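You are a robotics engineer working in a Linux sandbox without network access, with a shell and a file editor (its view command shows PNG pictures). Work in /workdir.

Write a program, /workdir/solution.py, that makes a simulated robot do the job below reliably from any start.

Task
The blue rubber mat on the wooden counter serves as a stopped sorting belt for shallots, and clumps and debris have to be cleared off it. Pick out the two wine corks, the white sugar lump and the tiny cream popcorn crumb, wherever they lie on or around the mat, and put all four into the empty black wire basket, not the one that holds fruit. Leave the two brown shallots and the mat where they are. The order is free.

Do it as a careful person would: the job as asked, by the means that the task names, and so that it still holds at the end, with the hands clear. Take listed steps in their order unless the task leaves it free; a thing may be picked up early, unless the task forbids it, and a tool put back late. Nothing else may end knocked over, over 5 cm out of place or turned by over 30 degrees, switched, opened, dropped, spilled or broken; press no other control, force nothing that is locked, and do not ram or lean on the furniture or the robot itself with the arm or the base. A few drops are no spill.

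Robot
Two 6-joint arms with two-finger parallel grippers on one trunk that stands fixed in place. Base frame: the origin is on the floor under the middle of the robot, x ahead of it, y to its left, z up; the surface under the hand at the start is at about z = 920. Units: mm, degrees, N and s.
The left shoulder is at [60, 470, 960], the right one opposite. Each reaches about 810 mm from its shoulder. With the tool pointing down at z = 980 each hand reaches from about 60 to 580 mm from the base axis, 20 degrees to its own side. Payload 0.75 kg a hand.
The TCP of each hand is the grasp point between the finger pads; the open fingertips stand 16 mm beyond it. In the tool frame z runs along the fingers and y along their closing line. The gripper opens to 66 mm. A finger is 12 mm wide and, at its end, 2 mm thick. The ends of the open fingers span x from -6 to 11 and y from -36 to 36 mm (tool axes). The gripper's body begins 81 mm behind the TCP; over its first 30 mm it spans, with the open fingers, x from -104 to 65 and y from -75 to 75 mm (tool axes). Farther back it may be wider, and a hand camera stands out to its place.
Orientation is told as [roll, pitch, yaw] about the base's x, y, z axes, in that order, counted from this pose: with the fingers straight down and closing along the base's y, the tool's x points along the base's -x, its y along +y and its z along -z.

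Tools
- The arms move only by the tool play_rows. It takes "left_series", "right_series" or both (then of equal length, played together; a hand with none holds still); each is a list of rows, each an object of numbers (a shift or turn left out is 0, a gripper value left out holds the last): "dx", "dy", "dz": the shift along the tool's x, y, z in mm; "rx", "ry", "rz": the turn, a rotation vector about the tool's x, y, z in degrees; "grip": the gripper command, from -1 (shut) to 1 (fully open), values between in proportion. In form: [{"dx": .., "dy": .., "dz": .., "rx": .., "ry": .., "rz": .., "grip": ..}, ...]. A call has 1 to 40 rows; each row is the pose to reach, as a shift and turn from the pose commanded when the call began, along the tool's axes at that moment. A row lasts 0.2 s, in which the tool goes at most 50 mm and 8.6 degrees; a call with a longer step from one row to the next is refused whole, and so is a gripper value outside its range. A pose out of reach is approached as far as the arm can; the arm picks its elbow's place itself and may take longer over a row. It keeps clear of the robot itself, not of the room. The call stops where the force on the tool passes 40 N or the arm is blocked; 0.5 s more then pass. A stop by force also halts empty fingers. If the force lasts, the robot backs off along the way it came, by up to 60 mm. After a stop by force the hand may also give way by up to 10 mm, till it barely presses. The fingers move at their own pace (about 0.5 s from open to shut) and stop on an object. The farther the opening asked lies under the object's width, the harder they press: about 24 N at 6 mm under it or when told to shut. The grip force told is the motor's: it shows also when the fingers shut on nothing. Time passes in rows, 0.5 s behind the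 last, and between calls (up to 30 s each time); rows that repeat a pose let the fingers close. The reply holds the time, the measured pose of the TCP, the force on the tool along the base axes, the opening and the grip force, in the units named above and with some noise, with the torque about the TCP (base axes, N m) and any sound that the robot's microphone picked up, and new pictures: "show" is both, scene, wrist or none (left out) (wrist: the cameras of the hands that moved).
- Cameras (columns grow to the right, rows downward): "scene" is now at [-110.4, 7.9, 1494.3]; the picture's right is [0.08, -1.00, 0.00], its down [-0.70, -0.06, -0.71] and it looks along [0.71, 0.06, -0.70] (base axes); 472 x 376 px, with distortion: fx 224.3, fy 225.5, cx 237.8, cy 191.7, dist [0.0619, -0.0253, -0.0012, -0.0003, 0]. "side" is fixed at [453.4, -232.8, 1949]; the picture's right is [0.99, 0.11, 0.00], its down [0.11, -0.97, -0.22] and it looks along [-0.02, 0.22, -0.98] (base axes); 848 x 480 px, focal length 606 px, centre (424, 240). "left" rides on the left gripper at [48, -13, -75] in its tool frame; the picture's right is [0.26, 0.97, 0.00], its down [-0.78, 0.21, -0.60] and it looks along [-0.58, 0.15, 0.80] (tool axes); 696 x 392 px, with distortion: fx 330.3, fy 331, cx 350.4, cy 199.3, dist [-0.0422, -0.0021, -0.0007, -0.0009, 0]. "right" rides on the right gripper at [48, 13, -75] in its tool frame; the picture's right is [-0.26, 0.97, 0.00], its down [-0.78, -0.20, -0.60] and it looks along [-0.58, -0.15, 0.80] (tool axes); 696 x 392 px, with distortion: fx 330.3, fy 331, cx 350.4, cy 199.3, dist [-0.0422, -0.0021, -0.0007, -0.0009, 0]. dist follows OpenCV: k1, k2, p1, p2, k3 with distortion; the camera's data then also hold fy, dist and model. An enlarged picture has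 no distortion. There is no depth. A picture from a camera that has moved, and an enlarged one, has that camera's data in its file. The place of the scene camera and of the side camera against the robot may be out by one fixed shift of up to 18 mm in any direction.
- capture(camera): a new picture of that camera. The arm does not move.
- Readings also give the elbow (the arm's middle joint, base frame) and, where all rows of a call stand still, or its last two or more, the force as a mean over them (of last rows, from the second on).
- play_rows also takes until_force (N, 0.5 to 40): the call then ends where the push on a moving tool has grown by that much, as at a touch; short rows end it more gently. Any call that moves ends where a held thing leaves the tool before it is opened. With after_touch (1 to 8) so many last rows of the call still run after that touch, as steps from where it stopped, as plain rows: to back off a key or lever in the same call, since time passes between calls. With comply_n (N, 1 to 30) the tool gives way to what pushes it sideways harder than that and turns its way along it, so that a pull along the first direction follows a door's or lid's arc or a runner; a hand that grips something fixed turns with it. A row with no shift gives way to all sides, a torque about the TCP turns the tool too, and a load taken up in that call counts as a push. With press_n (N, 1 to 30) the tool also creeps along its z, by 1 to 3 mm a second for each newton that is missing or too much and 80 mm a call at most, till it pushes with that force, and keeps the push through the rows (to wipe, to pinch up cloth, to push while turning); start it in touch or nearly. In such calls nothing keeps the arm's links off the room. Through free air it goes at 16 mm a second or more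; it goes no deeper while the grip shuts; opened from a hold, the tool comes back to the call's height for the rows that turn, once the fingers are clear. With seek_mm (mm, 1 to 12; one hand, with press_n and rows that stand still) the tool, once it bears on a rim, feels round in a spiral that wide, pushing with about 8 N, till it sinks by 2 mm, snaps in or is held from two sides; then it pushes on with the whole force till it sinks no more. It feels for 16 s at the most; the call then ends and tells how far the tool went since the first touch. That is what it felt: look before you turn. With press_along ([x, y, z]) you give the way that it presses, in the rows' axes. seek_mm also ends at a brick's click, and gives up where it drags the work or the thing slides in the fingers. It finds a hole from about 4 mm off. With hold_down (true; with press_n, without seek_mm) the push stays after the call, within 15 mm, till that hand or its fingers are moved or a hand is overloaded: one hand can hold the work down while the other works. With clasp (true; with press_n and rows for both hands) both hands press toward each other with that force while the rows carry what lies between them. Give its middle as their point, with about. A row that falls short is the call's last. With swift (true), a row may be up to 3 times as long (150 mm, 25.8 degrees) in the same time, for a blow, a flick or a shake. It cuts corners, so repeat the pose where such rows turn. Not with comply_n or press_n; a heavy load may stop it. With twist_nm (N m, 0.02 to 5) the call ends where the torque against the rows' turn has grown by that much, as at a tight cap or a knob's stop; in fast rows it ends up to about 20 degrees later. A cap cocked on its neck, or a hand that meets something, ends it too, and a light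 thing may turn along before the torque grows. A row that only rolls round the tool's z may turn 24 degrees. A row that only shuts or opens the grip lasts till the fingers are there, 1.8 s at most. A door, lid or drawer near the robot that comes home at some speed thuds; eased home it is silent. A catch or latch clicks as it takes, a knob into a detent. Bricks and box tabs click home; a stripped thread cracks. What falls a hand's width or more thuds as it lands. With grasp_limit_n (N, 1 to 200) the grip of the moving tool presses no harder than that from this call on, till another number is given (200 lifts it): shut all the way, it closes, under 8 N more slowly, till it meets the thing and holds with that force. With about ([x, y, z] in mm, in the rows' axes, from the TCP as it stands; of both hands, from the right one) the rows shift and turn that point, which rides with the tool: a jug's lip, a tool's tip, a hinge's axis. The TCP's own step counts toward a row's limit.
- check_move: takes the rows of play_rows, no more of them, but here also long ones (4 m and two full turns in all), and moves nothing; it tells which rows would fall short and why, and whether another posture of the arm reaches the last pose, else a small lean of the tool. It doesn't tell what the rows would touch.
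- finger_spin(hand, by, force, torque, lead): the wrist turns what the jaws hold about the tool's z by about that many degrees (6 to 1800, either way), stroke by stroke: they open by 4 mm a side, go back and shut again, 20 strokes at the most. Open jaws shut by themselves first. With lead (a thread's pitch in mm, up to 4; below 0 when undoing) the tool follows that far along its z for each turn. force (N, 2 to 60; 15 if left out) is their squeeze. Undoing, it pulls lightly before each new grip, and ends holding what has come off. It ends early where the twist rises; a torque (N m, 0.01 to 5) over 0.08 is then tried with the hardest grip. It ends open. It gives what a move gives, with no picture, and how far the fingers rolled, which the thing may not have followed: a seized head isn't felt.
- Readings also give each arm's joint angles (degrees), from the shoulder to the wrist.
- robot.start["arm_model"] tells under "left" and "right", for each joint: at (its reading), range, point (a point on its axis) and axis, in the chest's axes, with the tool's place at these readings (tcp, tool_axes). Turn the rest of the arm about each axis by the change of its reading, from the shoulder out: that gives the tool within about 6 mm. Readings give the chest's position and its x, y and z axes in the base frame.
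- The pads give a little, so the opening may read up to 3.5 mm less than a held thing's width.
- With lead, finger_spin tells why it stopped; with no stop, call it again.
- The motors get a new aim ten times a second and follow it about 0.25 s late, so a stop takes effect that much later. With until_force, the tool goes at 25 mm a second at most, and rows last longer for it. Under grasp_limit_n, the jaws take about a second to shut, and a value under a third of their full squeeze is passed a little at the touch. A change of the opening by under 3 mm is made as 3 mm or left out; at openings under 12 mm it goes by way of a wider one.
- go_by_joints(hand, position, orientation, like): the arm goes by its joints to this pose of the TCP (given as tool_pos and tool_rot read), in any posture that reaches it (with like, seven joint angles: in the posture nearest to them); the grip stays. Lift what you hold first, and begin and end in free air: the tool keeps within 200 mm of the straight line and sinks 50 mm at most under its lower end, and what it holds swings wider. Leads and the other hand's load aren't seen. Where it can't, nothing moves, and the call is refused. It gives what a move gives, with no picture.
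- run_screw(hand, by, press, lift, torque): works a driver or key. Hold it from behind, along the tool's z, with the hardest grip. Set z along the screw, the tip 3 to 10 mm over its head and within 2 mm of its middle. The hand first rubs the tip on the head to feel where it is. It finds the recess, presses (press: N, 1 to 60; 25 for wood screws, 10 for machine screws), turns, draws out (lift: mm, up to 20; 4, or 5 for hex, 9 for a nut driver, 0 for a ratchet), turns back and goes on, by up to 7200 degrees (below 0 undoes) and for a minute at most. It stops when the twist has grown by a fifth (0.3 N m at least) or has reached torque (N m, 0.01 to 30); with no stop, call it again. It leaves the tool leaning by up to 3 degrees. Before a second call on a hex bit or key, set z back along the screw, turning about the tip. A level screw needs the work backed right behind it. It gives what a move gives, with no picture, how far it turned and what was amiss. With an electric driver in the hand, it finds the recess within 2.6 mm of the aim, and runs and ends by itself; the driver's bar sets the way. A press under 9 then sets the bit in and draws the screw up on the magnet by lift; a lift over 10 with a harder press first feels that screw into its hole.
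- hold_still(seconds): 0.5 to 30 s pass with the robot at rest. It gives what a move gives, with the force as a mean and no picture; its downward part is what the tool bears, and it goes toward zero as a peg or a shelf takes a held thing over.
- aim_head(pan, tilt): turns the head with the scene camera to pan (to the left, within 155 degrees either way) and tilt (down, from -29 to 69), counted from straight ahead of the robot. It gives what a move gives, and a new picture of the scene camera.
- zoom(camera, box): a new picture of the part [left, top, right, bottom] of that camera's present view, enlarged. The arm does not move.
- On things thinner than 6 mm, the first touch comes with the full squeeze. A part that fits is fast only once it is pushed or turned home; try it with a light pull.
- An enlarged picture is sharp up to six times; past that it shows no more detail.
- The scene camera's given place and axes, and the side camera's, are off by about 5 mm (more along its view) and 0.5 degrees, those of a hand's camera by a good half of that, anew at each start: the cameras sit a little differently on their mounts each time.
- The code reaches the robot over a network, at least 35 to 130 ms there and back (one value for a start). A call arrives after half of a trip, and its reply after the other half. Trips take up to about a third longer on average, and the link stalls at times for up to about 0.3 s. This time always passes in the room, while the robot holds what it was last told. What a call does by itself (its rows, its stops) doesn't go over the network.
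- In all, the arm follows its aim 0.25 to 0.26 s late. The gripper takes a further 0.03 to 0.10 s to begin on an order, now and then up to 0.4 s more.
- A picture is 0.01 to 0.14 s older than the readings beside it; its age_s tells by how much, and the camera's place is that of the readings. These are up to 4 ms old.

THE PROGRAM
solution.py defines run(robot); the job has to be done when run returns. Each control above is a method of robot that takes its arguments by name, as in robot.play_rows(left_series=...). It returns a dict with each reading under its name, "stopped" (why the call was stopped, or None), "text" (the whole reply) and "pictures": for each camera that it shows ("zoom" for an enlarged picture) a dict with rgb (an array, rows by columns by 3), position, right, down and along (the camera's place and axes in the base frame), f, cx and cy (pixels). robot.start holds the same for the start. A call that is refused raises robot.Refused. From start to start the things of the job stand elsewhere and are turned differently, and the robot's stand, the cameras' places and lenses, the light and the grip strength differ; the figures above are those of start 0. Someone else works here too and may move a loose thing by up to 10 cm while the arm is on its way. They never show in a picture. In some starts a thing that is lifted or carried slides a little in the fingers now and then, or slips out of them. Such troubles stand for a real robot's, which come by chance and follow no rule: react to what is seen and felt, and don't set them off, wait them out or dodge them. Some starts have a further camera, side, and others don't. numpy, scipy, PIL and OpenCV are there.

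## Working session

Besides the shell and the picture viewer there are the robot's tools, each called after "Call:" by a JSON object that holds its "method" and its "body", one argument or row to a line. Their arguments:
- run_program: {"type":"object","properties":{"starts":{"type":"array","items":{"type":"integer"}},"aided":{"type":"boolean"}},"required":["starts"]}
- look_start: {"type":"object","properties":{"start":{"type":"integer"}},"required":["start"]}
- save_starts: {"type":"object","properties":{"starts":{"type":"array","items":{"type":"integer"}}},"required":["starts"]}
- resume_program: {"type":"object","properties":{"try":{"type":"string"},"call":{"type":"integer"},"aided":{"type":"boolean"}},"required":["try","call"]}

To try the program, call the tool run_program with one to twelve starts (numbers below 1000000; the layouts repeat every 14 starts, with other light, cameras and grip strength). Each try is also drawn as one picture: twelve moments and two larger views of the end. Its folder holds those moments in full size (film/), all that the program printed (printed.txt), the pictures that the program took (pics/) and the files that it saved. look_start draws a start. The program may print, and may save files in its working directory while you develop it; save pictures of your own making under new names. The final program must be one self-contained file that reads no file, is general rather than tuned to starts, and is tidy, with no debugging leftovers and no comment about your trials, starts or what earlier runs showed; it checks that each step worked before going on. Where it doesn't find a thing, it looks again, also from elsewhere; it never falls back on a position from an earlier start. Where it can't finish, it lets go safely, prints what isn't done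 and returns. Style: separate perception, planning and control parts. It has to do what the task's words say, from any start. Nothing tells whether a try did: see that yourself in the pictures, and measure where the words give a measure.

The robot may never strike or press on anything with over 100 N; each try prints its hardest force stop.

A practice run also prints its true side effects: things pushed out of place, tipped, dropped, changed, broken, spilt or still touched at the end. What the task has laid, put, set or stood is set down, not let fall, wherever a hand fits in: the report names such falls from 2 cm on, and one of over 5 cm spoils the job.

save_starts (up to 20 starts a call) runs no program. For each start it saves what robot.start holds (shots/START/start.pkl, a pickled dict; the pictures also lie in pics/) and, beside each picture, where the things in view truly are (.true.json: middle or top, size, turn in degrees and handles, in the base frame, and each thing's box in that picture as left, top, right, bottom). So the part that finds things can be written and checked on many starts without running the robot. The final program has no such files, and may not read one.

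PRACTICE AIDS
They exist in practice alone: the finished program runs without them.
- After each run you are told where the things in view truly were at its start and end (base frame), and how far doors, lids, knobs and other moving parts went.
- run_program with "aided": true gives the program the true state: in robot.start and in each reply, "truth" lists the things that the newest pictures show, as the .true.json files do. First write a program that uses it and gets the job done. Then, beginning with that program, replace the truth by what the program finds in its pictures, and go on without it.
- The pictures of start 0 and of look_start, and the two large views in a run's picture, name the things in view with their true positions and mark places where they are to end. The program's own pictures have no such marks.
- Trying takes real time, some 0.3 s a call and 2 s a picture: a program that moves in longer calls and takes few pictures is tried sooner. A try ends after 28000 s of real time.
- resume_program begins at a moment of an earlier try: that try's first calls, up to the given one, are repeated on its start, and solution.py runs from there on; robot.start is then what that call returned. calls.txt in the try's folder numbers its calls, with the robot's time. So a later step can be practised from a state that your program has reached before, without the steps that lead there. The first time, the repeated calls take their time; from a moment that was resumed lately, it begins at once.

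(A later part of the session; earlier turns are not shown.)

```bash
cd /workdir && cat parts/b_perception.py
```

```text
# ======================================================================================
# Perception
# ======================================================================================

@dataclass
class View:
    """An undistorted picture and the pose of its camera (axes: right, down, along)."""
    rgb: np.ndarray
    lens: np.ndarray
    place: np.ndarray
    axes: np.ndarray

    @classmethod
    def of(cls, picture):
        lens = np.array([[picture["f"], 0, picture["cx"]],
                         [0, picture.get("fy", picture["f"]), picture["cy"]], [0, 0, 1.0]])
        rgb = np.ascontiguousarray(picture["rgb"], np.uint8)
        if picture.get("dist") is not None:
            rgb = cv2.undistort(rgb, lens, np.array(picture["dist"], float))
        u, _, v = np.linalg.svd(np.column_stack([picture[key] for key in ("right", "down", "along")]))
        return cls(rgb, lens, np.array(picture["position"], float), u @ v)

    @property
    def size(self):
        return np.array(self.rgb.shape[1::-1])

    def project(self, points):
        image = (points - self.place) @ self.axes @ self.lens.T
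        return image[..., :2] / np.maximum(image[..., 2:], 1e-3)

    def rays(self, pixels):
        return at_height(pixels, 1.0) @ np.linalg.inv(self.lens).T

    def cast(self, points, z):
        """Where the lines of sight through points meet the level plane at z."""
        return meet_plane(self.place, points - self.place, z)

    def flatten(self, grid, z):
        """The picture laid onto a level plane, and where that plane is in view."""
        pixels = self.project(at_height(grid.places, z)).astype(np.float32)
        inside = np.all((pixels > 2) & (pixels < self.size - 3), -1)
        return cv2.remap(self.rgb.astype(np.float32), np.clip(pixels, -9, 9999), None, cv2.INTER_LINEAR), inside


def meet_plane(origin, directions, z):
    return origin[..., :2] + directions[..., :2] * (z - origin[..., 2:]) / np.minimum(directions[..., 2:], -1e-3)


class Grid:
    """A raster of level places round a centre, with columns along x and rows along y."""

    def __init__(self, centre, half, step=1.0):
        ticks = np.arange(-half, half + step / 2, step)
        self.origin, self.step = np.asarray(centre, float) - half, step
        self.places = centre + np.stack(np.meshgrid(ticks, ticks), -1)

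    def hull(self, xy, margin=0.0):
        return hull_mask((xy - self.origin) / self.step, self.places.shape[:2], margin / self.step)


def disc(radius):
    return cv2.getStructuringElement(cv2.MORPH_ELLIPSE, (2 * int(round(radius)) + 1,) * 2)


def grown(mask, radius):
    return cv2.dilate(mask.astype(np.uint8), disc(radius)) > 0


def hull_mask(pixels, shape, margin=0.0):
    mask = np.zeros(shape, np.uint8)
    corners = cv2.convexHull(np.round(np.clip(pixels, -4000, 4000) * 16).astype(np.int32))
    cv2.fillConvexPoly(mask, corners, 1, shift=4)
    return grown(mask, margin)


def sample(image, pixels):
    return ndimage.map_coordinates(image, [pixels[..., 1], pixels[..., 0]], order=1, mode="nearest")


def blueness(rgb):
    return (rgb[..., 1] + rgb[..., 2]) / 2 - rgb[..., 0]


def mat_mask(rgb):
    return blueness(rgb) > np.maximum(35, 0.3 * rgb.mean(-1))


# ---- Calibration against the mat's edges ----

def mat_edge_rays(view):
    """Rays to the straight stretches of the border between blue rubber and something lighter."""
    smooth = cv2.GaussianBlur(view.rgb.astype(np.float32), (0, 0), 0.8)
    blue, light = blueness(smooth), smooth.mean(-1)
    contours, _ = cv2.findContours(mat_mask(smooth).astype(np.uint8), cv2.RETR_EXTERNAL, cv2.CHAIN_APPROX_NONE)
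    found = [np.zeros((0, 2))]
    for contour in (c[:, 0].astype(float) for c in contours if cv2.contourArea(c) > 600):
        stretches = contour[(np.arange(0, len(contour), 6)[:, None] + np.arange(-10, 11)) % len(contour)]
        middle, along = stretches.mean(1), stretches[:, -1] - stretches[:, 0]
        outward = along[:, ::-1] * [-1, 1] / (length(along)[:, None] + 1e-9)
        good = np.abs(((stretches - middle[:, None]) * outward[:, None]).sum(-1)).max(1) < 1.3
        good &= np.all((middle > 8) & (middle < view.size - 9), -1)
        across = middle[:, None] + np.linspace(-6, 6, 49)[:, None] * outward[:, None]
        profile, shade = sample(blue, across), sample(light, across)
        inner, outer = profile[:, :6].mean(1, keepdims=True), profile[:, -6:].mean(1, keepdims=True)
        good &= (inner[:, 0] > 35) & (outer[:, 0] < 5) & (shade[:, -6:].mean(1) > 0.65 * shade[:, :6].mean(1))
        offset = np.clip((profile - outer) / (inner - outer + 1e-6), 0, 1).sum(1) / 4 - 6.125
        found.append((middle + offset[:, None] * outward)[good])
    return view.rays(np.vstack(found))


def edge_misfit(place, axes, rays, mat, sides):
    """The angles by which rays miss their sides of the mat, in thousandths of a radian."""
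    normals = mat.normals[sides]
    planes = np.cross(at_height(mat.centre + MAT_HALF * normals, MAT_Z) - place,
                      at_height(normals[:, ::-1] * [-1, 1], 0))
    sight = apply(axes, rays)
    return 1000 * (planes * sight).sum(-1) / length(planes) / length(sight)


def fit_to_mat(situation, rays, guess, prior, spread):
    """Robust least squares for the values with which situation(values) puts the rays on the mat's edges.

    situation gives the camera place and axes for the rays, and the mat. Returns the values and
    which rays fit them.
    """
    values = np.array(guess, float)
    for gate, scale in ((70, 40), (70, 20), (40, 10), (25, 5), (12, 3), (6, 2), (4, 1.5), (4, 1.5)):
        place, axes, mat = situation(values)
        spots = meet_plane(place, apply(axes, rays), MAT_Z)
        sides = ((spots - mat.centre) @ mat.normals.T).argmax(-1)

        def misfit(trial):
            trial_place, trial_axes, trial_mat = situation(trial)
            return edge_misfit(trial_place, trial_axes, rays, trial_mat, sides)

        errors = misfit(values)
        slopes = np.column_stack([(misfit(values + 1e-3 * unit) - errors) * 1e3 for unit in np.eye(len(values))])
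        weights = (np.abs(mat.inset(spots)) < gate) / (1 + (errors / scale) ** 2) / (2 * scale) ** 2
        values -= np.linalg.solve(slopes.T @ (weights[:, None] * slopes) + np.diag(spread ** -2.0),
                                  slopes.T @ (weights * errors) + (values - prior) / spread ** 2)
    return values, (np.abs(errors) < 4) & (weights > 0)


def find_mat(view):
    """The mat, roughly, if a picture shows the whole of it."""
    count, labels, stats, _ = cv2.connectedComponentsWithStats(mat_mask(view.rgb.astype(np.float32)).astype(np.uint8))
    for label in 1 + np.argsort(-stats[1:count, cv2.CC_STAT_AREA])[:4]:
        pixels = np.argwhere(labels == label)[:, ::-1]
        spots = meet_plane(view.place, apply(view.axes, view.rays(pixels)), MAT_Z)
        centre, sides, yaw = cv2.minAreaRect(spots.astype(np.float32))
        if np.abs(np.array(sides) / (2 * MAT_HALF) - 1).max() < 0.15:
            return Mat(np.array(centre), (yaw + 45) % 90 - 45)
    return None


class HeadCalibration:
    """The shift and turn that put the head camera's pictures into the mat's frame."""

    def __init__(self):
        self.values = np.zeros(6)

    def correct(self, view, values=None):
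        values = self.values if values is None else values
        return replace(view, place=view.place + values[:3], axes=rotation(values[3:6]) @ view.axes)

    def fit(self, view, mat, camera_too):
        """The mat as fitted to an uncorrected picture, or None if too little of it fits."""
        def situation(values):
            fitted = self.correct(view, values)
            return fitted.place, fitted.axes, Mat(values[6:8], values[8])

        guess = np.r_[self.values, mat.centre, mat.yaw]
        spread = np.r_[np.repeat([10, 0.5], 3) * (1 if camera_too else 1e-4), 100, 100, 20]
        values, fits = fit_to_mat(situation, mat_edge_rays(view), guess, guess, spread)
        if fits.sum() < 45:
            return None
        self.values = values[:6]
        return situation(values)[2]


class HandCalibration:
    """The errors of one arm and of its camera's mount, as learnt from that camera's pictures."""
    SPREAD = np.r_[1, 1, 1, 3, 3, 3, 12, 12, 12, 0.4, 0.4, 3, 3, 3, 0.3, 0.3, 0.3]
    MOUNT_SHIFT = slice(11, 14)

    def __init__(self, hand, view, joints):
        self.hand = hand
        self.values, self.prior, self.spread = np.zeros(17), np.zeros(17), self.SPREAD.copy()
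        self.sightings = []
        place, axes = Kinematics(hand).pose(joints)
        self.on_tool = replace(view, place=(view.place - place) @ axes, axes=axes.T @ view.axes)

    @property
    def kinematics(self):
        return Kinematics(self.hand, self.values)

    def joints_at(self, view):
        """The joint readings at which an uncorrected picture was taken."""
        axes = view.axes @ self.on_tool.axes.T
        return Kinematics(self.hand).joints(view.place - axes @ self.on_tool.place, axes)

    def camera_pose(self, joints, values):
        place, axes = Kinematics(self.hand, values).pose(joints)
        return (place + axes @ (self.on_tool.place + values[self.MOUNT_SHIFT]),
                axes @ rotation(values[14:]) @ self.on_tool.axes)

    def correct(self, view):
        place, axes = self.camera_pose(self.joints_at(view), self.values)
        return replace(view, place=place, axes=axes)

    def finger_outlines(self, view, opening):
        """For each finger, points whose hull covers it in an uncorrected picture."""
        tips, sides = FINGER_OUTLINE[[1, 2]], FINGER_OUTLINE[[0, 3]]
        section = np.array([[x, y, sides[0, 2]] for x in sides[:, 0] for y in sides[:, 1]])
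        corners = np.repeat(tips, 2, 0)
        points = np.vstack([tips, corners + 2.3 * (section - corners)])
        place, axes = self.kinematics.pose(self.joints_at(view))
        return np.split(place + both_fingers(points, opening) @ axes.T, 2)

    def fit_mount(self, views):
        """Find the camera's shift on its mount from the dark outline of the fully open fingers."""
        light = np.log(np.mean([view.rgb.max(-1) for view in views], 0) + 25)
        light = cv2.GaussianBlur(light, (0, 0), 0.8)
        ends = both_fingers(FINGER_OUTLINE, FULL_OPENING)
        edges = [(ends[i], ends[i + 1]) for i in range(3)] + [(ends[i + 1], ends[i]) for i in range(4, 7)]
        points = np.vstack([np.linspace(a, b, 3 + int(length(b - a) / 3))[1:-1] for a, b in edges])
        along = np.vstack([np.tile(b - a, (1 + int(length(b - a) / 3), 1)) for a, b in edges])
        along = self.on_tool.project(points + 0.01 * along) - self.on_tool.project(points)
        outward = along[:, ::-1] * [-1, 1] / length(along)[:, None]
        shift = np.zeros(3)
        for span, steps, across in ((10, 21, 3.0), (2, 17, 1.2)):
            shifts = shift + np.array(list(product(np.linspace(-span, span, steps), repeat=3)))
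            pixels = self.on_tool.project(points - shifts[:, None])
            contrast = sample(light, pixels + across * outward) - sample(light, pixels - across * outward)
            scores = np.minimum(contrast, 0.9).mean(1)
            shift = shifts[scores.argmax()]
        if scores.max() > 0.25:
            self.values[self.MOUNT_SHIFT] = self.prior[self.MOUNT_SHIFT] = shift
            self.spread[self.MOUNT_SHIFT] = 0.4

    def add(self, view, mat):
        """Keep the mat's edges as seen in a picture, with the place that the mat had then."""
        self.sightings.append((self.joints_at(view), mat_edge_rays(view), mat))

    def fit(self):
        """Fit all pictures so far. Returns how many of them show a good stretch of edge that fits."""
        joints, rays, mats = zip(*self.sightings)
        owner = np.repeat(np.arange(len(rays)), [len(r) for r in rays])
        centres = at_height([mat.centre for mat in mats], 0)
        unturn = turn(2, [-mat.yaw for mat in mats])

        def situation(values):
            place, axes = self.camera_pose(np.array(joints), values)
            return apply(unturn, place - centres)[owner], (unturn @ axes)[owner], Mat(np.zeros(2), 0.0)

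        self.values, fits = fit_to_mat(situation, np.vstack(rays), self.values, self.prior, self.spread)
        return int((np.bincount(owner, fits) >= np.maximum(20, 0.6 * np.bincount(owner))).sum())


# ---- The baskets ----

def find_rims(view, around, reach, step):
    """Centres of dark rings of the wire basket's size, as (centre, contrast), the clearest first."""
    grid = Grid(around, reach + RIM_RADIUS + 20, step)
    rgb, inside = view.flatten(grid, RIM_Z)
    light = rgb.mean(-1)
    dark = np.where(inside, np.clip(1 - light / np.percentile(light[inside], 75), 0, 1), 0.5)
    beyond = length(Grid(np.zeros(2), step * np.ceil((RIM_RADIUS + 16) / step), step).places) - RIM_RADIUS
    wire, outside = np.abs(beyond) < 4, np.abs(beyond - 8.5) < 4
    response = cv2.filter2D(dark.astype(np.float32), -1, wire / wire.sum() - outside / outside.sum())
    response[np.abs(grid.places - around).max(-1) > reach] = 0
    peaks = (response == ndimage.maximum_filter(response, int(100 / step))) & (response > 0.1)
    return sorted(zip(grid.places[peaks], response[peaks]), key=lambda peak: -peak[1])


def find_fruit(view, around):
    """The middle of the largest heap of vivid red, orange or yellow near a place, if there is one."""
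    grid = Grid(around, 800, 4.0)
    rgb, _ = view.flatten(grid, COUNTER_Z + 55)
    vivid = (rgb[..., 0] - rgb[..., 2] > np.maximum(70, 0.62 * rgb[..., 0])).astype(np.uint8)
    count, labels, stats, _ = cv2.connectedComponentsWithStats(cv2.morphologyEx(vivid, cv2.MORPH_CLOSE, disc(4)))
    areas = stats[1:count, cv2.CC_STAT_AREA] * grid.step ** 2
    return grid.places[labels == 1 + areas.argmax()].mean(0) if areas.max(initial=0) > 6000 else None


def basket_outline(centre):
    return np.vstack([at_height(centre + circle(radius + 5), z) for radius, z in BASKET_WALL])


# ---- The small things ----

class TopView:
    """A picture laid flat on the counter, with the evidence that a thing covers each millimetre."""

    def __init__(self, view, grid, hidden=()):
        self.view, self.grid = view, grid
        self.rgb, self.known = view.flatten(grid, MAT_Z)
        for outline in hidden:
            covered = hull_mask(view.project(outline), view.rgb.shape[:2], 4).astype(np.uint8) * 255
            self.known &= replace(view, rgb=covered).flatten(grid, MAT_Z)[0] == 0
        self.evidence = np.zeros(self.known.shape, np.float32)
        self.white = 255.0

    def weigh_mat(self, mat):
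        """On the mat, whatever is not blue is a thing."""
        inset = mat.inset(self.grid.places)
        blue = blueness(self.rgb) / (self.rgb.mean(-1) + 10)
        rubber = self.known & (inset > 2.5) & (blue > 0.3)
        if rubber.sum() < 500:
            self.known &= inset < -3.5
            return
        self.white = np.median(self.rgb[rubber].max(-1))
        self.evidence = np.clip(1.5 - 2.5 * blue / np.median(blue[rubber]), 0, 1) * (inset > -3.5)
        self.known &= (inset > 2.5) | (inset < -3.5) | (self.evidence < 0.5)

    def weigh_wood(self, mat):
        """Off the mat, a thing is what stands out from the grain round it."""
        wood = self.known & (mat.inset(self.grid.places) < -3.5)
        if wood.sum() < 500:
            self.known &= ~wood
            return
        logs = np.log(self.rgb + 10)
        light, warmth = (stand_out(channel, wood) for channel in (logs.mean(-1), logs[..., 0] - logs[..., 2]))
        contrast = np.max([light / 0.1, -light / 0.45, np.abs(warmth) / 0.12], 0)
        evidence = np.where(wood, np.clip(contrast - 0.5, 0, 1), self.evidence * self.known).astype(np.float32)
        self.evidence[wood] = cv2.morphologyEx(evidence, cv2.MORPH_CLOSE, disc(3))[wood]

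    def silhouette(self, thing):
        return (self.view.cast(thing.points, MAT_Z) - self.grid.origin) / self.grid.step

    def shows_bare(self, thing):
        """Whether the picture shows that a thing is not at its place."""
        inside = hull_mask(self.silhouette(thing), self.known.shape)
        seen = inside & self.known
        return seen.sum() > max(30, 0.6 * inside.sum()) and self.evidence[seen].mean() < 0.3


def stand_out(channel, valid):
    """A channel less the median of its valid values over some 7 cm round each place."""
    coarse = np.pad(np.where(valid, channel, np.inf)[3::6, 3::6], 6, constant_values=np.inf)
    ranked = np.sort(np.lib.stride_tricks.sliding_window_view(coarse, (13, 13)).reshape(len(coarse) - 12, -1, 169))
    median = np.take_along_axis(ranked, np.isfinite(ranked).sum(-1, keepdims=True) // 2, -1)[..., 0]
    return channel - cv2.resize(np.nan_to_num(median, posinf=0), channel.shape[::-1])


COLOUR_RANGES = {  # paleness, warmth and redness
    "sugar lump": ((0.92, 9), (-1, 0.14), (-1, 0.08)),
    "popcorn crumb": ((0.55, 9), (-0.05, 0.27), (-1, 0.11)),
    "cork": ((0.25, 0.95), (0.08, 0.45), (0.02, 0.18)),
    "shallot": ((0.25, 0.95), (0.22, 1), (0.15, 1)),
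}


def colour_misfit(kind, rgb, white):
    """How far pixels are from the colour of this kind of thing; white is the light level of their picture."""
    colour = np.array([np.percentile(rgb.min(-1), 70) / white,
                       np.median((rgb[:, 0] - rgb[:, 2]) / (rgb[:, 0] + 10)),
                       np.median((rgb[:, 0] - rgb[:, 1]) / (rgb[:, 0] + 10))])
    return np.abs(colour - np.clip(colour, *np.transpose(COLOUR_RANGES[kind]))) @ [1.5, 2, 4]


def match(top, known, thing, around, reach):
    """The thing moved to where, within reach of a pixel, its silhouette best fits the evidence."""
    outline = top.silhouette(thing)
    middle = (outline.max(0) + outline.min(0)) / 2
    half = np.ceil((outline.max(0) - outline.min(0)) / 2).astype(int) + 5
    inside = hull_mask((outline - middle) * (1 - 0.5 / (half - 5)) + half, 2 * half[::-1] + 1)
    ring = grown(inside, 4) & ~grown(inside, 1)
    low, high = around - half - reach, around + half + reach + 1
    if low.min() < 0 or np.any(high > known.shape[::-1]):
        return replace(thing, score=0.0)
    window = np.s_[low[1]:high[1], low[0]:high[0]]
    seen = known[window].astype(np.float32)
    means, shares = [], []
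    for mask in (inside.astype(np.float32), ring.astype(np.float32)):
        count = cv2.matchTemplate(seen, mask, cv2.TM_CCORR)
        means.append(cv2.matchTemplate(seen * top.evidence[window], mask, cv2.TM_CCORR) / (count + 1))
        shares.append(count / mask.sum())
    scores = means[0] - means[1] - 0.5 * (1 - np.minimum(*shares)) ** 2 - 0.04 * (not thing.shape.usual)
    scores = cv2.GaussianBlur(scores, (0, 0), 0.6) * (np.minimum(*shares) > 0.4)
    _, score, _, spot = cv2.minMaxLoc(scores)
    shrink = (top.view.place[2] - thing.middle[2]) / (top.view.place[2] - MAT_Z)
    shift = (around - reach + spot - middle) * top.grid.step * shrink
    return replace(thing, foot=thing.foot + [*shift, 0], score=score)


def refine(top, known, thing, surface_z):
    """The thing shifted and turned a little to fit the evidence, with a score that counts its colour too."""
    for step in (6, 3):
        outline = top.silhouette(thing)
        middle = np.round((outline.max(0) + outline.min(0)) / 2).astype(int)
        thing = replace(thing, foot=at_height(thing.foot[:2], surface_z(thing.foot)))
        thing = max((match(top, known, replace(thing, yaw=thing.yaw + change), middle, 4)
                     for change in ((-step, 0, step) if thing.shape.faces else [0])), key=lambda t: t.score)
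    covered = hull_mask(top.silhouette(thing), known.shape) & known & (top.evidence > 0.5)
    misfit = colour_misfit(thing.kind, top.rgb[covered], top.white) if covered.sum() >= 30 else 1
    return replace(thing, score=thing.score - misfit)


def explain_blob(top, known, blob, surface_z):
    """The thing that best accounts for a blob of evidence or for a part of it."""
    pixels = np.argwhere(blob)[:, ::-1]
    around = np.round((pixels.max(0) + pixels.min(0)) / 2).astype(int)
    reach = int(min(np.ptp(pixels, axis=0).max() / 2 + 8, 40))
    spot = at_height(top.grid.origin + around * top.grid.step, MAT_Z)
    options = []
    for shape in SHAPES:
        xy = top.view.cast(spot, MAT_Z + shape.height / 2)
        start = Thing(shape, at_height(xy, surface_z(xy)))
        if cv2.contourArea(cv2.convexHull(top.silhouette(start).astype(np.float32))) > 4 * len(pixels):
            continue
        yaws = range(0, 180, 18) if shape.faces else [0]
        best = max((match(top, known, replace(start, yaw=yaw), around, reach) for yaw in yaws), key=lambda t: t.score)
        best = refine(top, known, best, surface_z)
        covered = (hull_mask(top.silhouette(best), blob.shape) & blob).sum()
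        if covered >= 30:
            options.append((best.score + 0.25 * covered / len(pixels), best))
    return max(options, key=lambda option: option[0])[1] if options else None


def find_again(top, expected, surface_z):
    """Those of the expected things that are still at about their places. Each may hide a part of another."""
    masks = [hull_mask(top.silhouette(thing), top.known.shape, 3) for thing in expected]
    crowd = np.sum(masks, 0)
    found = [refine(top, top.known & (crowd == mask), thing, surface_z)
             for thing, mask in zip(expected, masks) if (mask & top.known).any()]
    return [thing for thing in found if thing.score >= World.SURE]


def find_things(top, region, surface_z, expected=(), least_score=0.55):
    """The expected things that are found again, and others for the blobs of evidence that reach into a region."""
    known, things = top.known.copy(), find_again(top, expected, surface_z)
    for thing in things:
        known &= ~hull_mask(top.silhouette(thing), known.shape, 3)
    marked = ndimage.binary_opening((top.evidence > 0.5) & known, disc(1))
    labels, _ = ndimage.label(marked)
    sizes = np.bincount(labels.ravel())
    for label in np.unique(labels[region & marked]):
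        blob = labels == label
        while 45 <= blob.sum() and sizes[label] < 12000:
            thing = explain_blob(top, known, blob, surface_z)
            if thing is None or thing.score < least_score:
                break
            things.append(thing)
            known &= ~hull_mask(top.silhouette(thing), known.shape, 2)
            blob = ndimage.binary_opening(blob & known, disc(2))
    return things


class World:
    """What is known of the counter: the mat, the baskets and the small things."""
    SURE = 0.75

    def __init__(self, mat, basket, fruit):
        self.mat, self.basket, self.fruit = mat, basket, fruit
        self.loose, self.stored = [], []

    def move_basket(self, centre):
        """Note where the basket is; its contents go along. Returns how far it has moved."""
        shift = centre - self.basket
        self.basket = centre
        for thing in self.stored:
            thing.foot = thing.foot + [*shift, 0]
        return length(shift)

    def take_in(self, top, found):
        """Forget things whose places are bare and add those found; a doubtful sighting displaces no better one."""
        self.loose = [thing for thing in self.loose if not top.shows_bare(thing)]
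        for new in found:
            same_place = [old for old in self.loose if overlap(old, new)]
            if new.score >= min(self.SURE, max((old.score for old in same_place), default=0)):
                self.loose = [old for old in self.loose if old not in same_place] + [new]

    def nearest_like(self, thing, reach):
        """The loose thing of the same kind that lies nearest to a thing, within reach."""
        alike = [other for other in self.loose if other.kind == thing.kind and length(other.foot - thing.foot) < reach]
        return min(alike, key=lambda other: length(other.foot - thing.foot), default=None)

    @contextmanager
    def supposing(self, loose):
        """The map as it would be with other loose things."""
        self.loose, loose = loose, self.loose
        try:
            yield
        finally:
            self.loose = loose

    @property
    def missing(self):
        return WANTED - Counter(thing.kind for thing in self.stored)

    @property
    def debris(self):
        return [thing for thing in self.loose if thing.kind in WANTED]


def overlap(one, other):
    a, b = one.balls, other.balls
    return (cdist(a[:, :3], b[:, :3]) - a[:, 3:] - b[:, 3]).min() < -6
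```

```bash
cd /workdir && cat parts/c_planning.py
```

```text
# ======================================================================================
# Planning
# ======================================================================================

LEANS = np.arange(-15, 56, 5)
LEAST_CLEARANCE = 2.5
OVER_THE_RIM = RIM_Z + 35
WAY_IN = np.linspace(1, 0, 10) ** 1.2  # the share of an approach that is still to go at each of its points


def wall_distances():
    """The distance to the wire basket's wall, by radius and by height over the counter, in half millimetres."""
    free = np.ones((600, 600), np.uint8)
    cv2.polylines(free, [np.round(2 * (BASKET_WALL - [0, COUNTER_Z]))[:, ::-1].astype(np.int32)], False, 0)
    return ndimage.distance_transform_edt(free) / 2 - 3


WALL_DISTANCE = wall_distances()


@dataclass
class Load:
    """A thing in the fingers: as it lay, and the tool pose that took it."""
    thing: Thing
    place: np.ndarray
    yaw: float
    lean: float
    width: float

    def in_tool_frame(self, points):
        return (points - self.place) @ tool_axes(self.yaw, self.lean)


@dataclass
class Reach:
    """A straight way from a stand-off to the pose where a thing is taken or let go."""
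    hand: str
    path: np.ndarray
    opening: float
    cost: float
    load: Load

    @property
    def standoff(self):
        return self.path[0]


@dataclass
class Transfer:
    pick: Reach
    taker: str  # the hand for which the thing is set down on the mat, or None if it goes to the basket
    cost: float
    difficulty: float  # the share of the cost that comes from where the thing lies


def combinations(*choices):
    """Every combination of the choices, as one array for each."""
    picks = np.meshgrid(*[np.arange(len(choice)) for choice in choices], indexing="ij")
    return [np.asarray(choice, float)[pick.ravel()] for choice, pick in zip(choices, picks)]


def beyond(value, scale):
    return (np.maximum(value, 0) / scale) ** 2


def grip_point(lean, height):
    """The middle of a leaning finger's level section this high over its lowest corner, in the tool frame."""
    levels = FINGER_PROFILE @ tool_axes(0, lean)[2, [0, 2]]
    lowest = levels.argmin()
    x, z = np.mean([[np.interp(levels[lowest] + height, levels[side], FINGER_PROFILE[side, i]) for i in (0, 1)]
                    for side in (np.s_[lowest::-1], np.s_[lowest:])], 0)
    return x, 0, z


def strain(joints):
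    """The cost of a nearly straight elbow, and of a wrist rolled far round."""
    return beyond(STRAIGHT_ELBOW + 42 - joints[..., 2], 9) + beyond(np.abs(joints[..., 5]) - 90, 40)


def crowding(clearance):
    return beyond(18 - clearance, 5) + 5 * np.maximum(LEAST_CLEARANCE + 2 - clearance, 0)


class Planner:
    def __init__(self, world, calibrations):
        self.world, self.calibrations = world, calibrations

    def kinematics(self, hand):
        return self.calibrations[hand].kinematics

    def clearance(self, hand, joints, opening, load=None, but=None, landing=False):
        """The least gap between an arm and the things round it. When landing, the fingers may be low."""
        elbow, wrist, tcp, axes = self.kinematics(hand).chain(joints)
        fingers = both_fingers(FINGER_BALLS[:, :3], np.broadcast_to(opening, joints.shape[:-1]))
        carried = np.zeros((0, 4)) if load is None else load.thing.balls
        rigid = np.vstack([carried[:, :3] if load is None else load.in_tool_frame(carried[:, :3]),
                           BODY_BALLS[hand][:, :3]])
        on_tool = np.concatenate([fingers, np.broadcast_to(rigid, joints.shape[:-1] + rigid.shape)], -2)
        forearm = wrist[..., None, :] + np.array([[0.15], [0.3], [0.45], [0.6]]) * (elbow - wrist)[..., None, :]
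        centres = np.concatenate([tcp[..., None, :] + on_tool @ transposed(axes), forearm], -2)
        radii = np.r_[FINGER_BALLS[:, 3], FINGER_BALLS[:, 3], carried[:, 3], BODY_BALLS[hand][:, 3], 38, 38, 30, 30]
        above = centres[..., 2] - MAT_Z
        if landing:
            above[..., :2 * len(FINGER_BALLS) + len(carried)] = np.inf
        return (np.minimum(above, self.distance(centres, but)) - radii).min(-1)

    def distance(self, points, but):
        """The distance from points to the baskets and the small things."""
        world = self.world
        x, y, z = flat = points.reshape(-1, 3).T
        cells = np.clip(2 * np.array([np.hypot(x - world.basket[0], y - world.basket[1]), z - COUNTER_Z]), 0, 599)
        nearest = WALL_DISTANCE[tuple(cells.astype(int))]
        if world.fruit is not None:
            aside = np.hypot(x - world.fruit[0], y - world.fruit[1]) - FRUIT_BASKET_RADIUS
            nearest = np.minimum(nearest, np.maximum(aside, z - FRUIT_BASKET_TOP))
        balls = np.vstack([np.zeros((1, 4))] + [thing.balls for thing in world.loose if thing is not but]
                          + [thing.balls for thing in world.stored])
        low = z < MAT_Z + 95
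        if low.any():
            nearest[low] = np.minimum(nearest[low], (cdist(balls[:, :3], flat.T[low]) - balls[:, 3:]).min(0))
        return nearest.reshape(points.shape[:-1])

    def cheapest(self, hand, propose, ranges, way_in, **around):
        """Search ranges of choices for the best tool pose with a clear way to it.

        propose(choices) gives tool places, tool axes, openings and costs; way_in(joints) gives the paths
        to such poses. Returns (choice, joint path, cost), or None if even the best is too tight.
        """
        kinematics, random = self.kinematics(hand), np.random.default_rng(0)
        low, high = np.transpose(ranges)
        choices = random.uniform(low, high, (50 * 2 ** len(ranges) + 1000, len(ranges)))
        for spread, first_cut in ((0.1, 800), (0.06, 300), (0.03, 300), (0.015, 200), (0, 200)):
            places, axes, openings, costs = propose(choices.T)
            ends = kinematics.joints(places, axes)
            guesses = np.where(within_limits(ends), costs + strain(ends), np.inf)
            kept = np.argsort(guesses)[:min(first_cut, np.isfinite(guesses).sum())]
            if not len(kept):
                return None
            gaps = self.clearance(hand, ends[kept], openings[kept], landing=True, **around)
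            kept = kept[np.argsort(guesses[kept] + crowding(gaps))[:first_cut // 6]]
            paths = way_in(ends[kept])
            gaps = self.clearance(hand, paths, openings[kept], landing=True, **around).min(0)
            totals = np.where(within_limits(paths).all(0), costs[kept] + strain(paths).max(0) + crowding(gaps), np.inf)
            order = np.argsort(totals)
            leaders = choices[kept[order[:12]]]
            offspring = np.repeat(leaders, 40, 0) + random.normal(0, spread * (high - low), (40 * len(leaders), len(low)))
            choices = np.vstack([leaders, np.clip(offspring, low, high)])
        best = order[0]
        if gaps[best] < LEAST_CLEARANCE or not np.isfinite(totals[best]):
            return None
        return leaders[0], paths[:, best], totals[best]

    def pick(self, hand, thing, lean_wish=None, like=None, failures=()):
        """The best way for a hand to take a thing, or None. It keeps close to an earlier plan that it is like."""
        shape, towards = thing.shape, bearing(hand, thing.foot)
        over_surface = max(0.7, shape.height / 2 - 12)
        grips = np.array([grip_point(lean, shape.height / 2 - over_surface) for lean in LEANS])

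        def propose(choices):
            yaws, leans, spares = choices
            axes = tool_axes(yaws, leans)
            places = thing.middle - apply(axes, np.column_stack([np.interp(leans, LEANS, grip) for grip in grips.T]))
            askew = np.min([np.abs((yaws - thing.yaw - face) % 180 - 90) for face in shape.faces] or [0 * yaws], 0)
            costs = (beyond(np.abs(leans - 10) - 10, 16) + ((yaws - towards) / 70) ** 2 + beyond(26 - spares, 10)
                     + np.where(askew > 22, np.inf, (askew / 8) ** 2))
            if lean_wish is not None:
                costs += ((leans - lean_wish) / 8) ** 2
            if like is not None:
                costs += np.minimum(((yaws - like.load.yaw) / 8) ** 2, 3)
            for failed in failures:
                costs += 6 * (failed.hand == hand) * np.exp(-((yaws - failed.load.yaw) / 25) ** 2)
            return places, axes, np.ptp(axes[:, :, 1] @ thing.points.T, axis=1) + spares, costs

        def along_the_fingers(joints):
            places, axes = self.kinematics(hand).pose(joints)
            return self.kinematics(hand).joints(places - np.multiply.outer(75 * WAY_IN, axes[:, :, 2]), axes)

        ranges = [(towards - 120, towards + 120), LEANS[[0, -1]], (11, 26)]
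        best = self.cheapest(hand, propose, ranges, along_the_fingers, but=thing)
        if best is None:
            return None
        choice, path, cost = best
        place, _, opening, _ = (value[0] for value in propose(choice[:, None]))
        return Reach(hand, path, min(opening, FULL_OPENING), cost,
                     Load(thing, place, choice[0], choice[1], opening - choice[2]))

    def put(self, hand, load, centre, half, site, rise, tilt_scale, failures):
        """The best way to set a load down within half a square's side of a centre, or None.

        site(spots) gives the height of the ground at spots, and their costs. The tool may be spun about
        its own axis, and may let go a little above the ground, where there is no room otherwise.
        """
        towards, opening = bearing(hand, centre), load.width + 12
        middle = load.in_tool_frame(load.thing.middle)
        tips = both_fingers(np.insert(FINGER_PROFILE, 1, 2, 1), opening)
        points = load.in_tool_frame(load.thing.points)

        def propose(choices):
            spots, (yaws, leans, spins, drops) = choices[:2].T, choices[2:]
            spins, drops = np.sign(spins) * np.maximum(np.abs(spins) - 10, 0), np.maximum(drops, 1)
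            axes = tool_axes(yaws, leans) @ turn(2, spins)
            ground, costs = site(spots)
            bottoms = (axes[:, 2] @ points.T).min(1)
            heights = drops - np.minimum(bottoms, (axes[:, 2] @ tips.T).min(1))
            places, falls = at_height(spots - apply(axes, middle)[:, :2], ground + heights), heights + bottoms
            tilts = np.degrees(np.arccos(np.clip(axes[:, 2] @ tool_axes(0, load.lean)[2], -1, 1)))
            costs = (costs + (tilts / tilt_scale) ** 2 + beyond(leans - 20, 30) + ((yaws - towards) / 45) ** 2
                     + (spins / 25) ** 2 + (falls - 1) / 4 + beyond(falls - 12, 3))
            for failed in failures:
                costs += 15 * np.exp(-(length(spots - failed.load.thing.foot[:2]) / 25) ** 2)
            return places, axes, np.full(len(yaws), opening), costs

        def by_the_shoulder(joints):
            swing = np.degrees(np.arcsin(rise / length(centre - SHOULDER[hand][:2])))
            return joints - np.multiply.outer(WAY_IN, [[0, swing - 1.5, 2, 0, 0, 0]])

        ranges = [*(centre[:, None] + [-half, half]), (towards - 50, towards + 50), LEANS[[0, -1]], (-55, 55), (-12, 28)]
        best = self.cheapest(hand, propose, ranges, by_the_shoulder, load=load, but=load.thing)
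        if best is None:
            return None
        choice, path, cost = best
        spot, yaw, lean = choice[:2], choice[2], choice[3]
        resting = replace(load.thing, foot=at_height(spot, site(spot)[0]), yaw=load.thing.yaw + yaw - load.yaw)
        return Reach(hand, path, opening, cost, replace(load, thing=resting, yaw=yaw, lean=lean))

    def put_in_basket(self, hand, load, failures=()):
        """Spots round the basket's floor, the far ones first, leave room for the things to come."""
        centre = self.world.basket

        def site(spots):
            radius, ahead = length(spots - centre), (spots - centre) @ heading(bearing(hand, centre))
            ground = BASKET_FLOOR_Z + 0.35 * np.maximum(radius + 8 - BASKET_FLOOR_RADIUS, 0)
            return ground, ((radius - 28) / 14) ** 2 + (1 - ahead / 42) / 2

        return self.put(hand, load, centre, 58, site, OVER_THE_RIM - BASKET_FLOOR_Z, 14, failures)

    def put_on_mat(self, taker, hand, load, failures=()):
        """Set a load down in the open on the mat, where the taker gets at it easily."""
        mat = self.world.mat

        def site(spots):
            room = self.distance(at_height(spots, MAT_Z + 20), load.thing)
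            costs = (beyond(length(spots - SHOULDER[taker][:2]) - 560, 50) + beyond(55 - room, 12)
                     + beyond(60 - mat.inset(spots), 20) + beyond(30 - mat.inset(spots), 2)
                     + beyond(RIM_RADIUS + 70 - length(spots - self.world.basket), 20))
            return MAT_Z, costs

        spots = Grid(mat.centre, MAT_HALF, 10).places.reshape(-1, 2)
        reach_costs = beyond(length(spots - SHOULDER[hand][:2]) - 600, 50)
        centre = spots[np.argmin(site(spots)[1] + reach_costs)]
        return self.put(hand, load, centre, 25, site, 60, 4 if load.thing.shape.height > 25 else 9, failures)

    def pick_and_put(self, hand, thing, put, failures=()):
        """A pick and a put that suit each other, as (cost, pick, put), or None."""
        options, wish = [], None
        for _ in range(2):
            pick = self.pick(hand, thing, wish, failures=failures)
            down = pick and put(hand, pick.load)
            if down is None:
                break
            options.append((pick.cost + down.cost, pick, down))
            if abs(down.load.lean - pick.load.lean) < 4:
                break
            wish = down.load.lean
        return min(options, key=lambda option: option[0], default=None)

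    def transfer(self, thing, failures):
        """How to begin moving a thing to the basket, or None."""
        taker, giver = sorted(HANDS, key=lambda hand: length(self.world.basket - SHOULDER[hand][:2]))
        options = []
        for hand in (taker, giver):
            direct = self.pick_and_put(hand, thing, self.put_in_basket, failures)
            if direct:
                options.append(Transfer(direct[1], None, direct[0], direct[1].cost))
                if hand == taker and direct[1].cost < 4:
                    return options[0]
        first = self.pick_and_put(giver, thing, partial(self.put_on_mat, taker), failures)
        if first and length(first[2].load.thing.foot - thing.foot) > 30:
            with self.world.supposing([other for other in self.world.loose if other is not thing]):
                second = self.pick_and_put(taker, first[2].load.thing, self.put_in_basket)
            if second:
                options.append(Transfer(first[1], taker, first[1].cost + second[0] + 5, first[1].cost + second[1].cost))
        return min(options, key=lambda option: option.cost, default=None)

    def next_transfer(self, things, failures_at):
        """The first transfer that other debris does not hinder, or else the least hard, or None.

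        Low things go first: they leave most room in the basket.
        """
        options = []
        for thing in sorted(things, key=lambda thing: (thing.score < World.SURE, thing.kind == "cork",
                                                       length(thing.foot[:2] - self.world.basket))):
            option = self.transfer(thing, failures_at(thing))
            if option is None:
                continue
            if option.difficulty < 7:
                return option
            with self.world.supposing([other for other in self.world.loose if other is thing or other not in things]):
                alone = self.transfer(thing, ())
            if alone is None or option.difficulty < alone.difficulty + 4:
                return option
            options.append(option)
        return min(options, key=lambda option: option.difficulty, default=None)

    def look(self, hand, target, yaw_wish=0, lean_wish=0, height_wish=1100):
        """Joint angles from which a hand's camera sees a point ahead of the fingers, or None."""
        camera, towards = self.calibrations[hand].on_tool, bearing(hand, target)
        yaws, leans, heights, rows = combinations(towards + yaw_wish * np.array([1, 0.5, 0]), LEANS[:-2],
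                                                  np.arange(OVER_THE_RIM + 25, 1230, 20), [50, 80, 110, 150, 190])
        axes = tool_axes(yaws, leans)
        sight = apply(axes @ camera.axes, camera.rays(np.c_[np.full(len(rows), camera.lens[0, 2]), rows]))
        lens = apply(axes, camera.place)
        places = target + sight * ((heights + lens[:, 2] - target[2]) / np.minimum(sight[:, 2], -0.25))[:, None] - lens
        joints = self.kinematics(hand).joints(places, axes)
        costs = (((yaws - towards - yaw_wish) / 30) ** 2 + ((leans - lean_wish) / 12) ** 2
                 + ((heights - height_wish) / 50) ** 2 + ((rows - 100) / 60) ** 2 + strain(joints))
        usable = within_limits(joints) & (sight[:, 2] < -0.25) & (length(places[:, :2] - SHOULDER[hand][:2]) > 200)
        usable &= (places[:, 0] > 200) & (self.clearance(hand, joints, FULL_OPENING) > 30)
        return joints[np.where(usable, costs, np.inf).argmin()] if usable.any() else None

    def raised(self, hand, joints, height):
        """The arm swung up about its shoulder till the TCP is at least this high."""
        swung = joints - np.multiply.outer(np.arange(0, 60, 0.5), np.eye(6)[1])
        return swung[np.argmax(self.kinematics(hand).pose(swung)[0][:, 2] >= height)]

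    def way_up(self, hand, joints, height):
        """Postures that raise the TCP to a height, and then bend the elbow if it is stretched.

        Shoulder and elbow turn the same way round meanwhile, so that their frictions cancel in the force reading.
        """
        flex = max(STRETCHED_ELBOW - joints[2], 0) * np.array([0, 0, 1, 0, -1, 0])
        top = self.raised(hand, joints + flex, height)
        return [joints, top - flex - [0, 0.7, 0.7, 0, 0, 0], top] if flex.any() else [joints, top]

    def route(self, hand, start, goal, opening, load=None):
        """The lowest clear way between two postures: up, across and down."""
        around = dict(opening=opening, load=load)
        wanted = min(22, self.clearance(hand, np.array([start, goal]), **around).min() - 1)
        best_gap, best = -np.inf, None
        for heights in sorted(product((0, 1000, 1040, 1080, 1120, 1170), repeat=2), key=sum):
            path = np.array(self.way_up(hand, start, heights[0]) + self.way_up(hand, goal, heights[1])[::-1])
            gap = self.clearance(hand, self.kinematics(hand).subdivide(path, 12, 4), **around).min()
            if gap >= wanted:
                return path[1:]
            if gap > best_gap:
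                best_gap, best = gap, path[1:]
        if best_gap < min(LEAST_CLEARANCE, wanted - 3):
            raise Trouble(f"no clear way for the {hand} hand")
        return best
```

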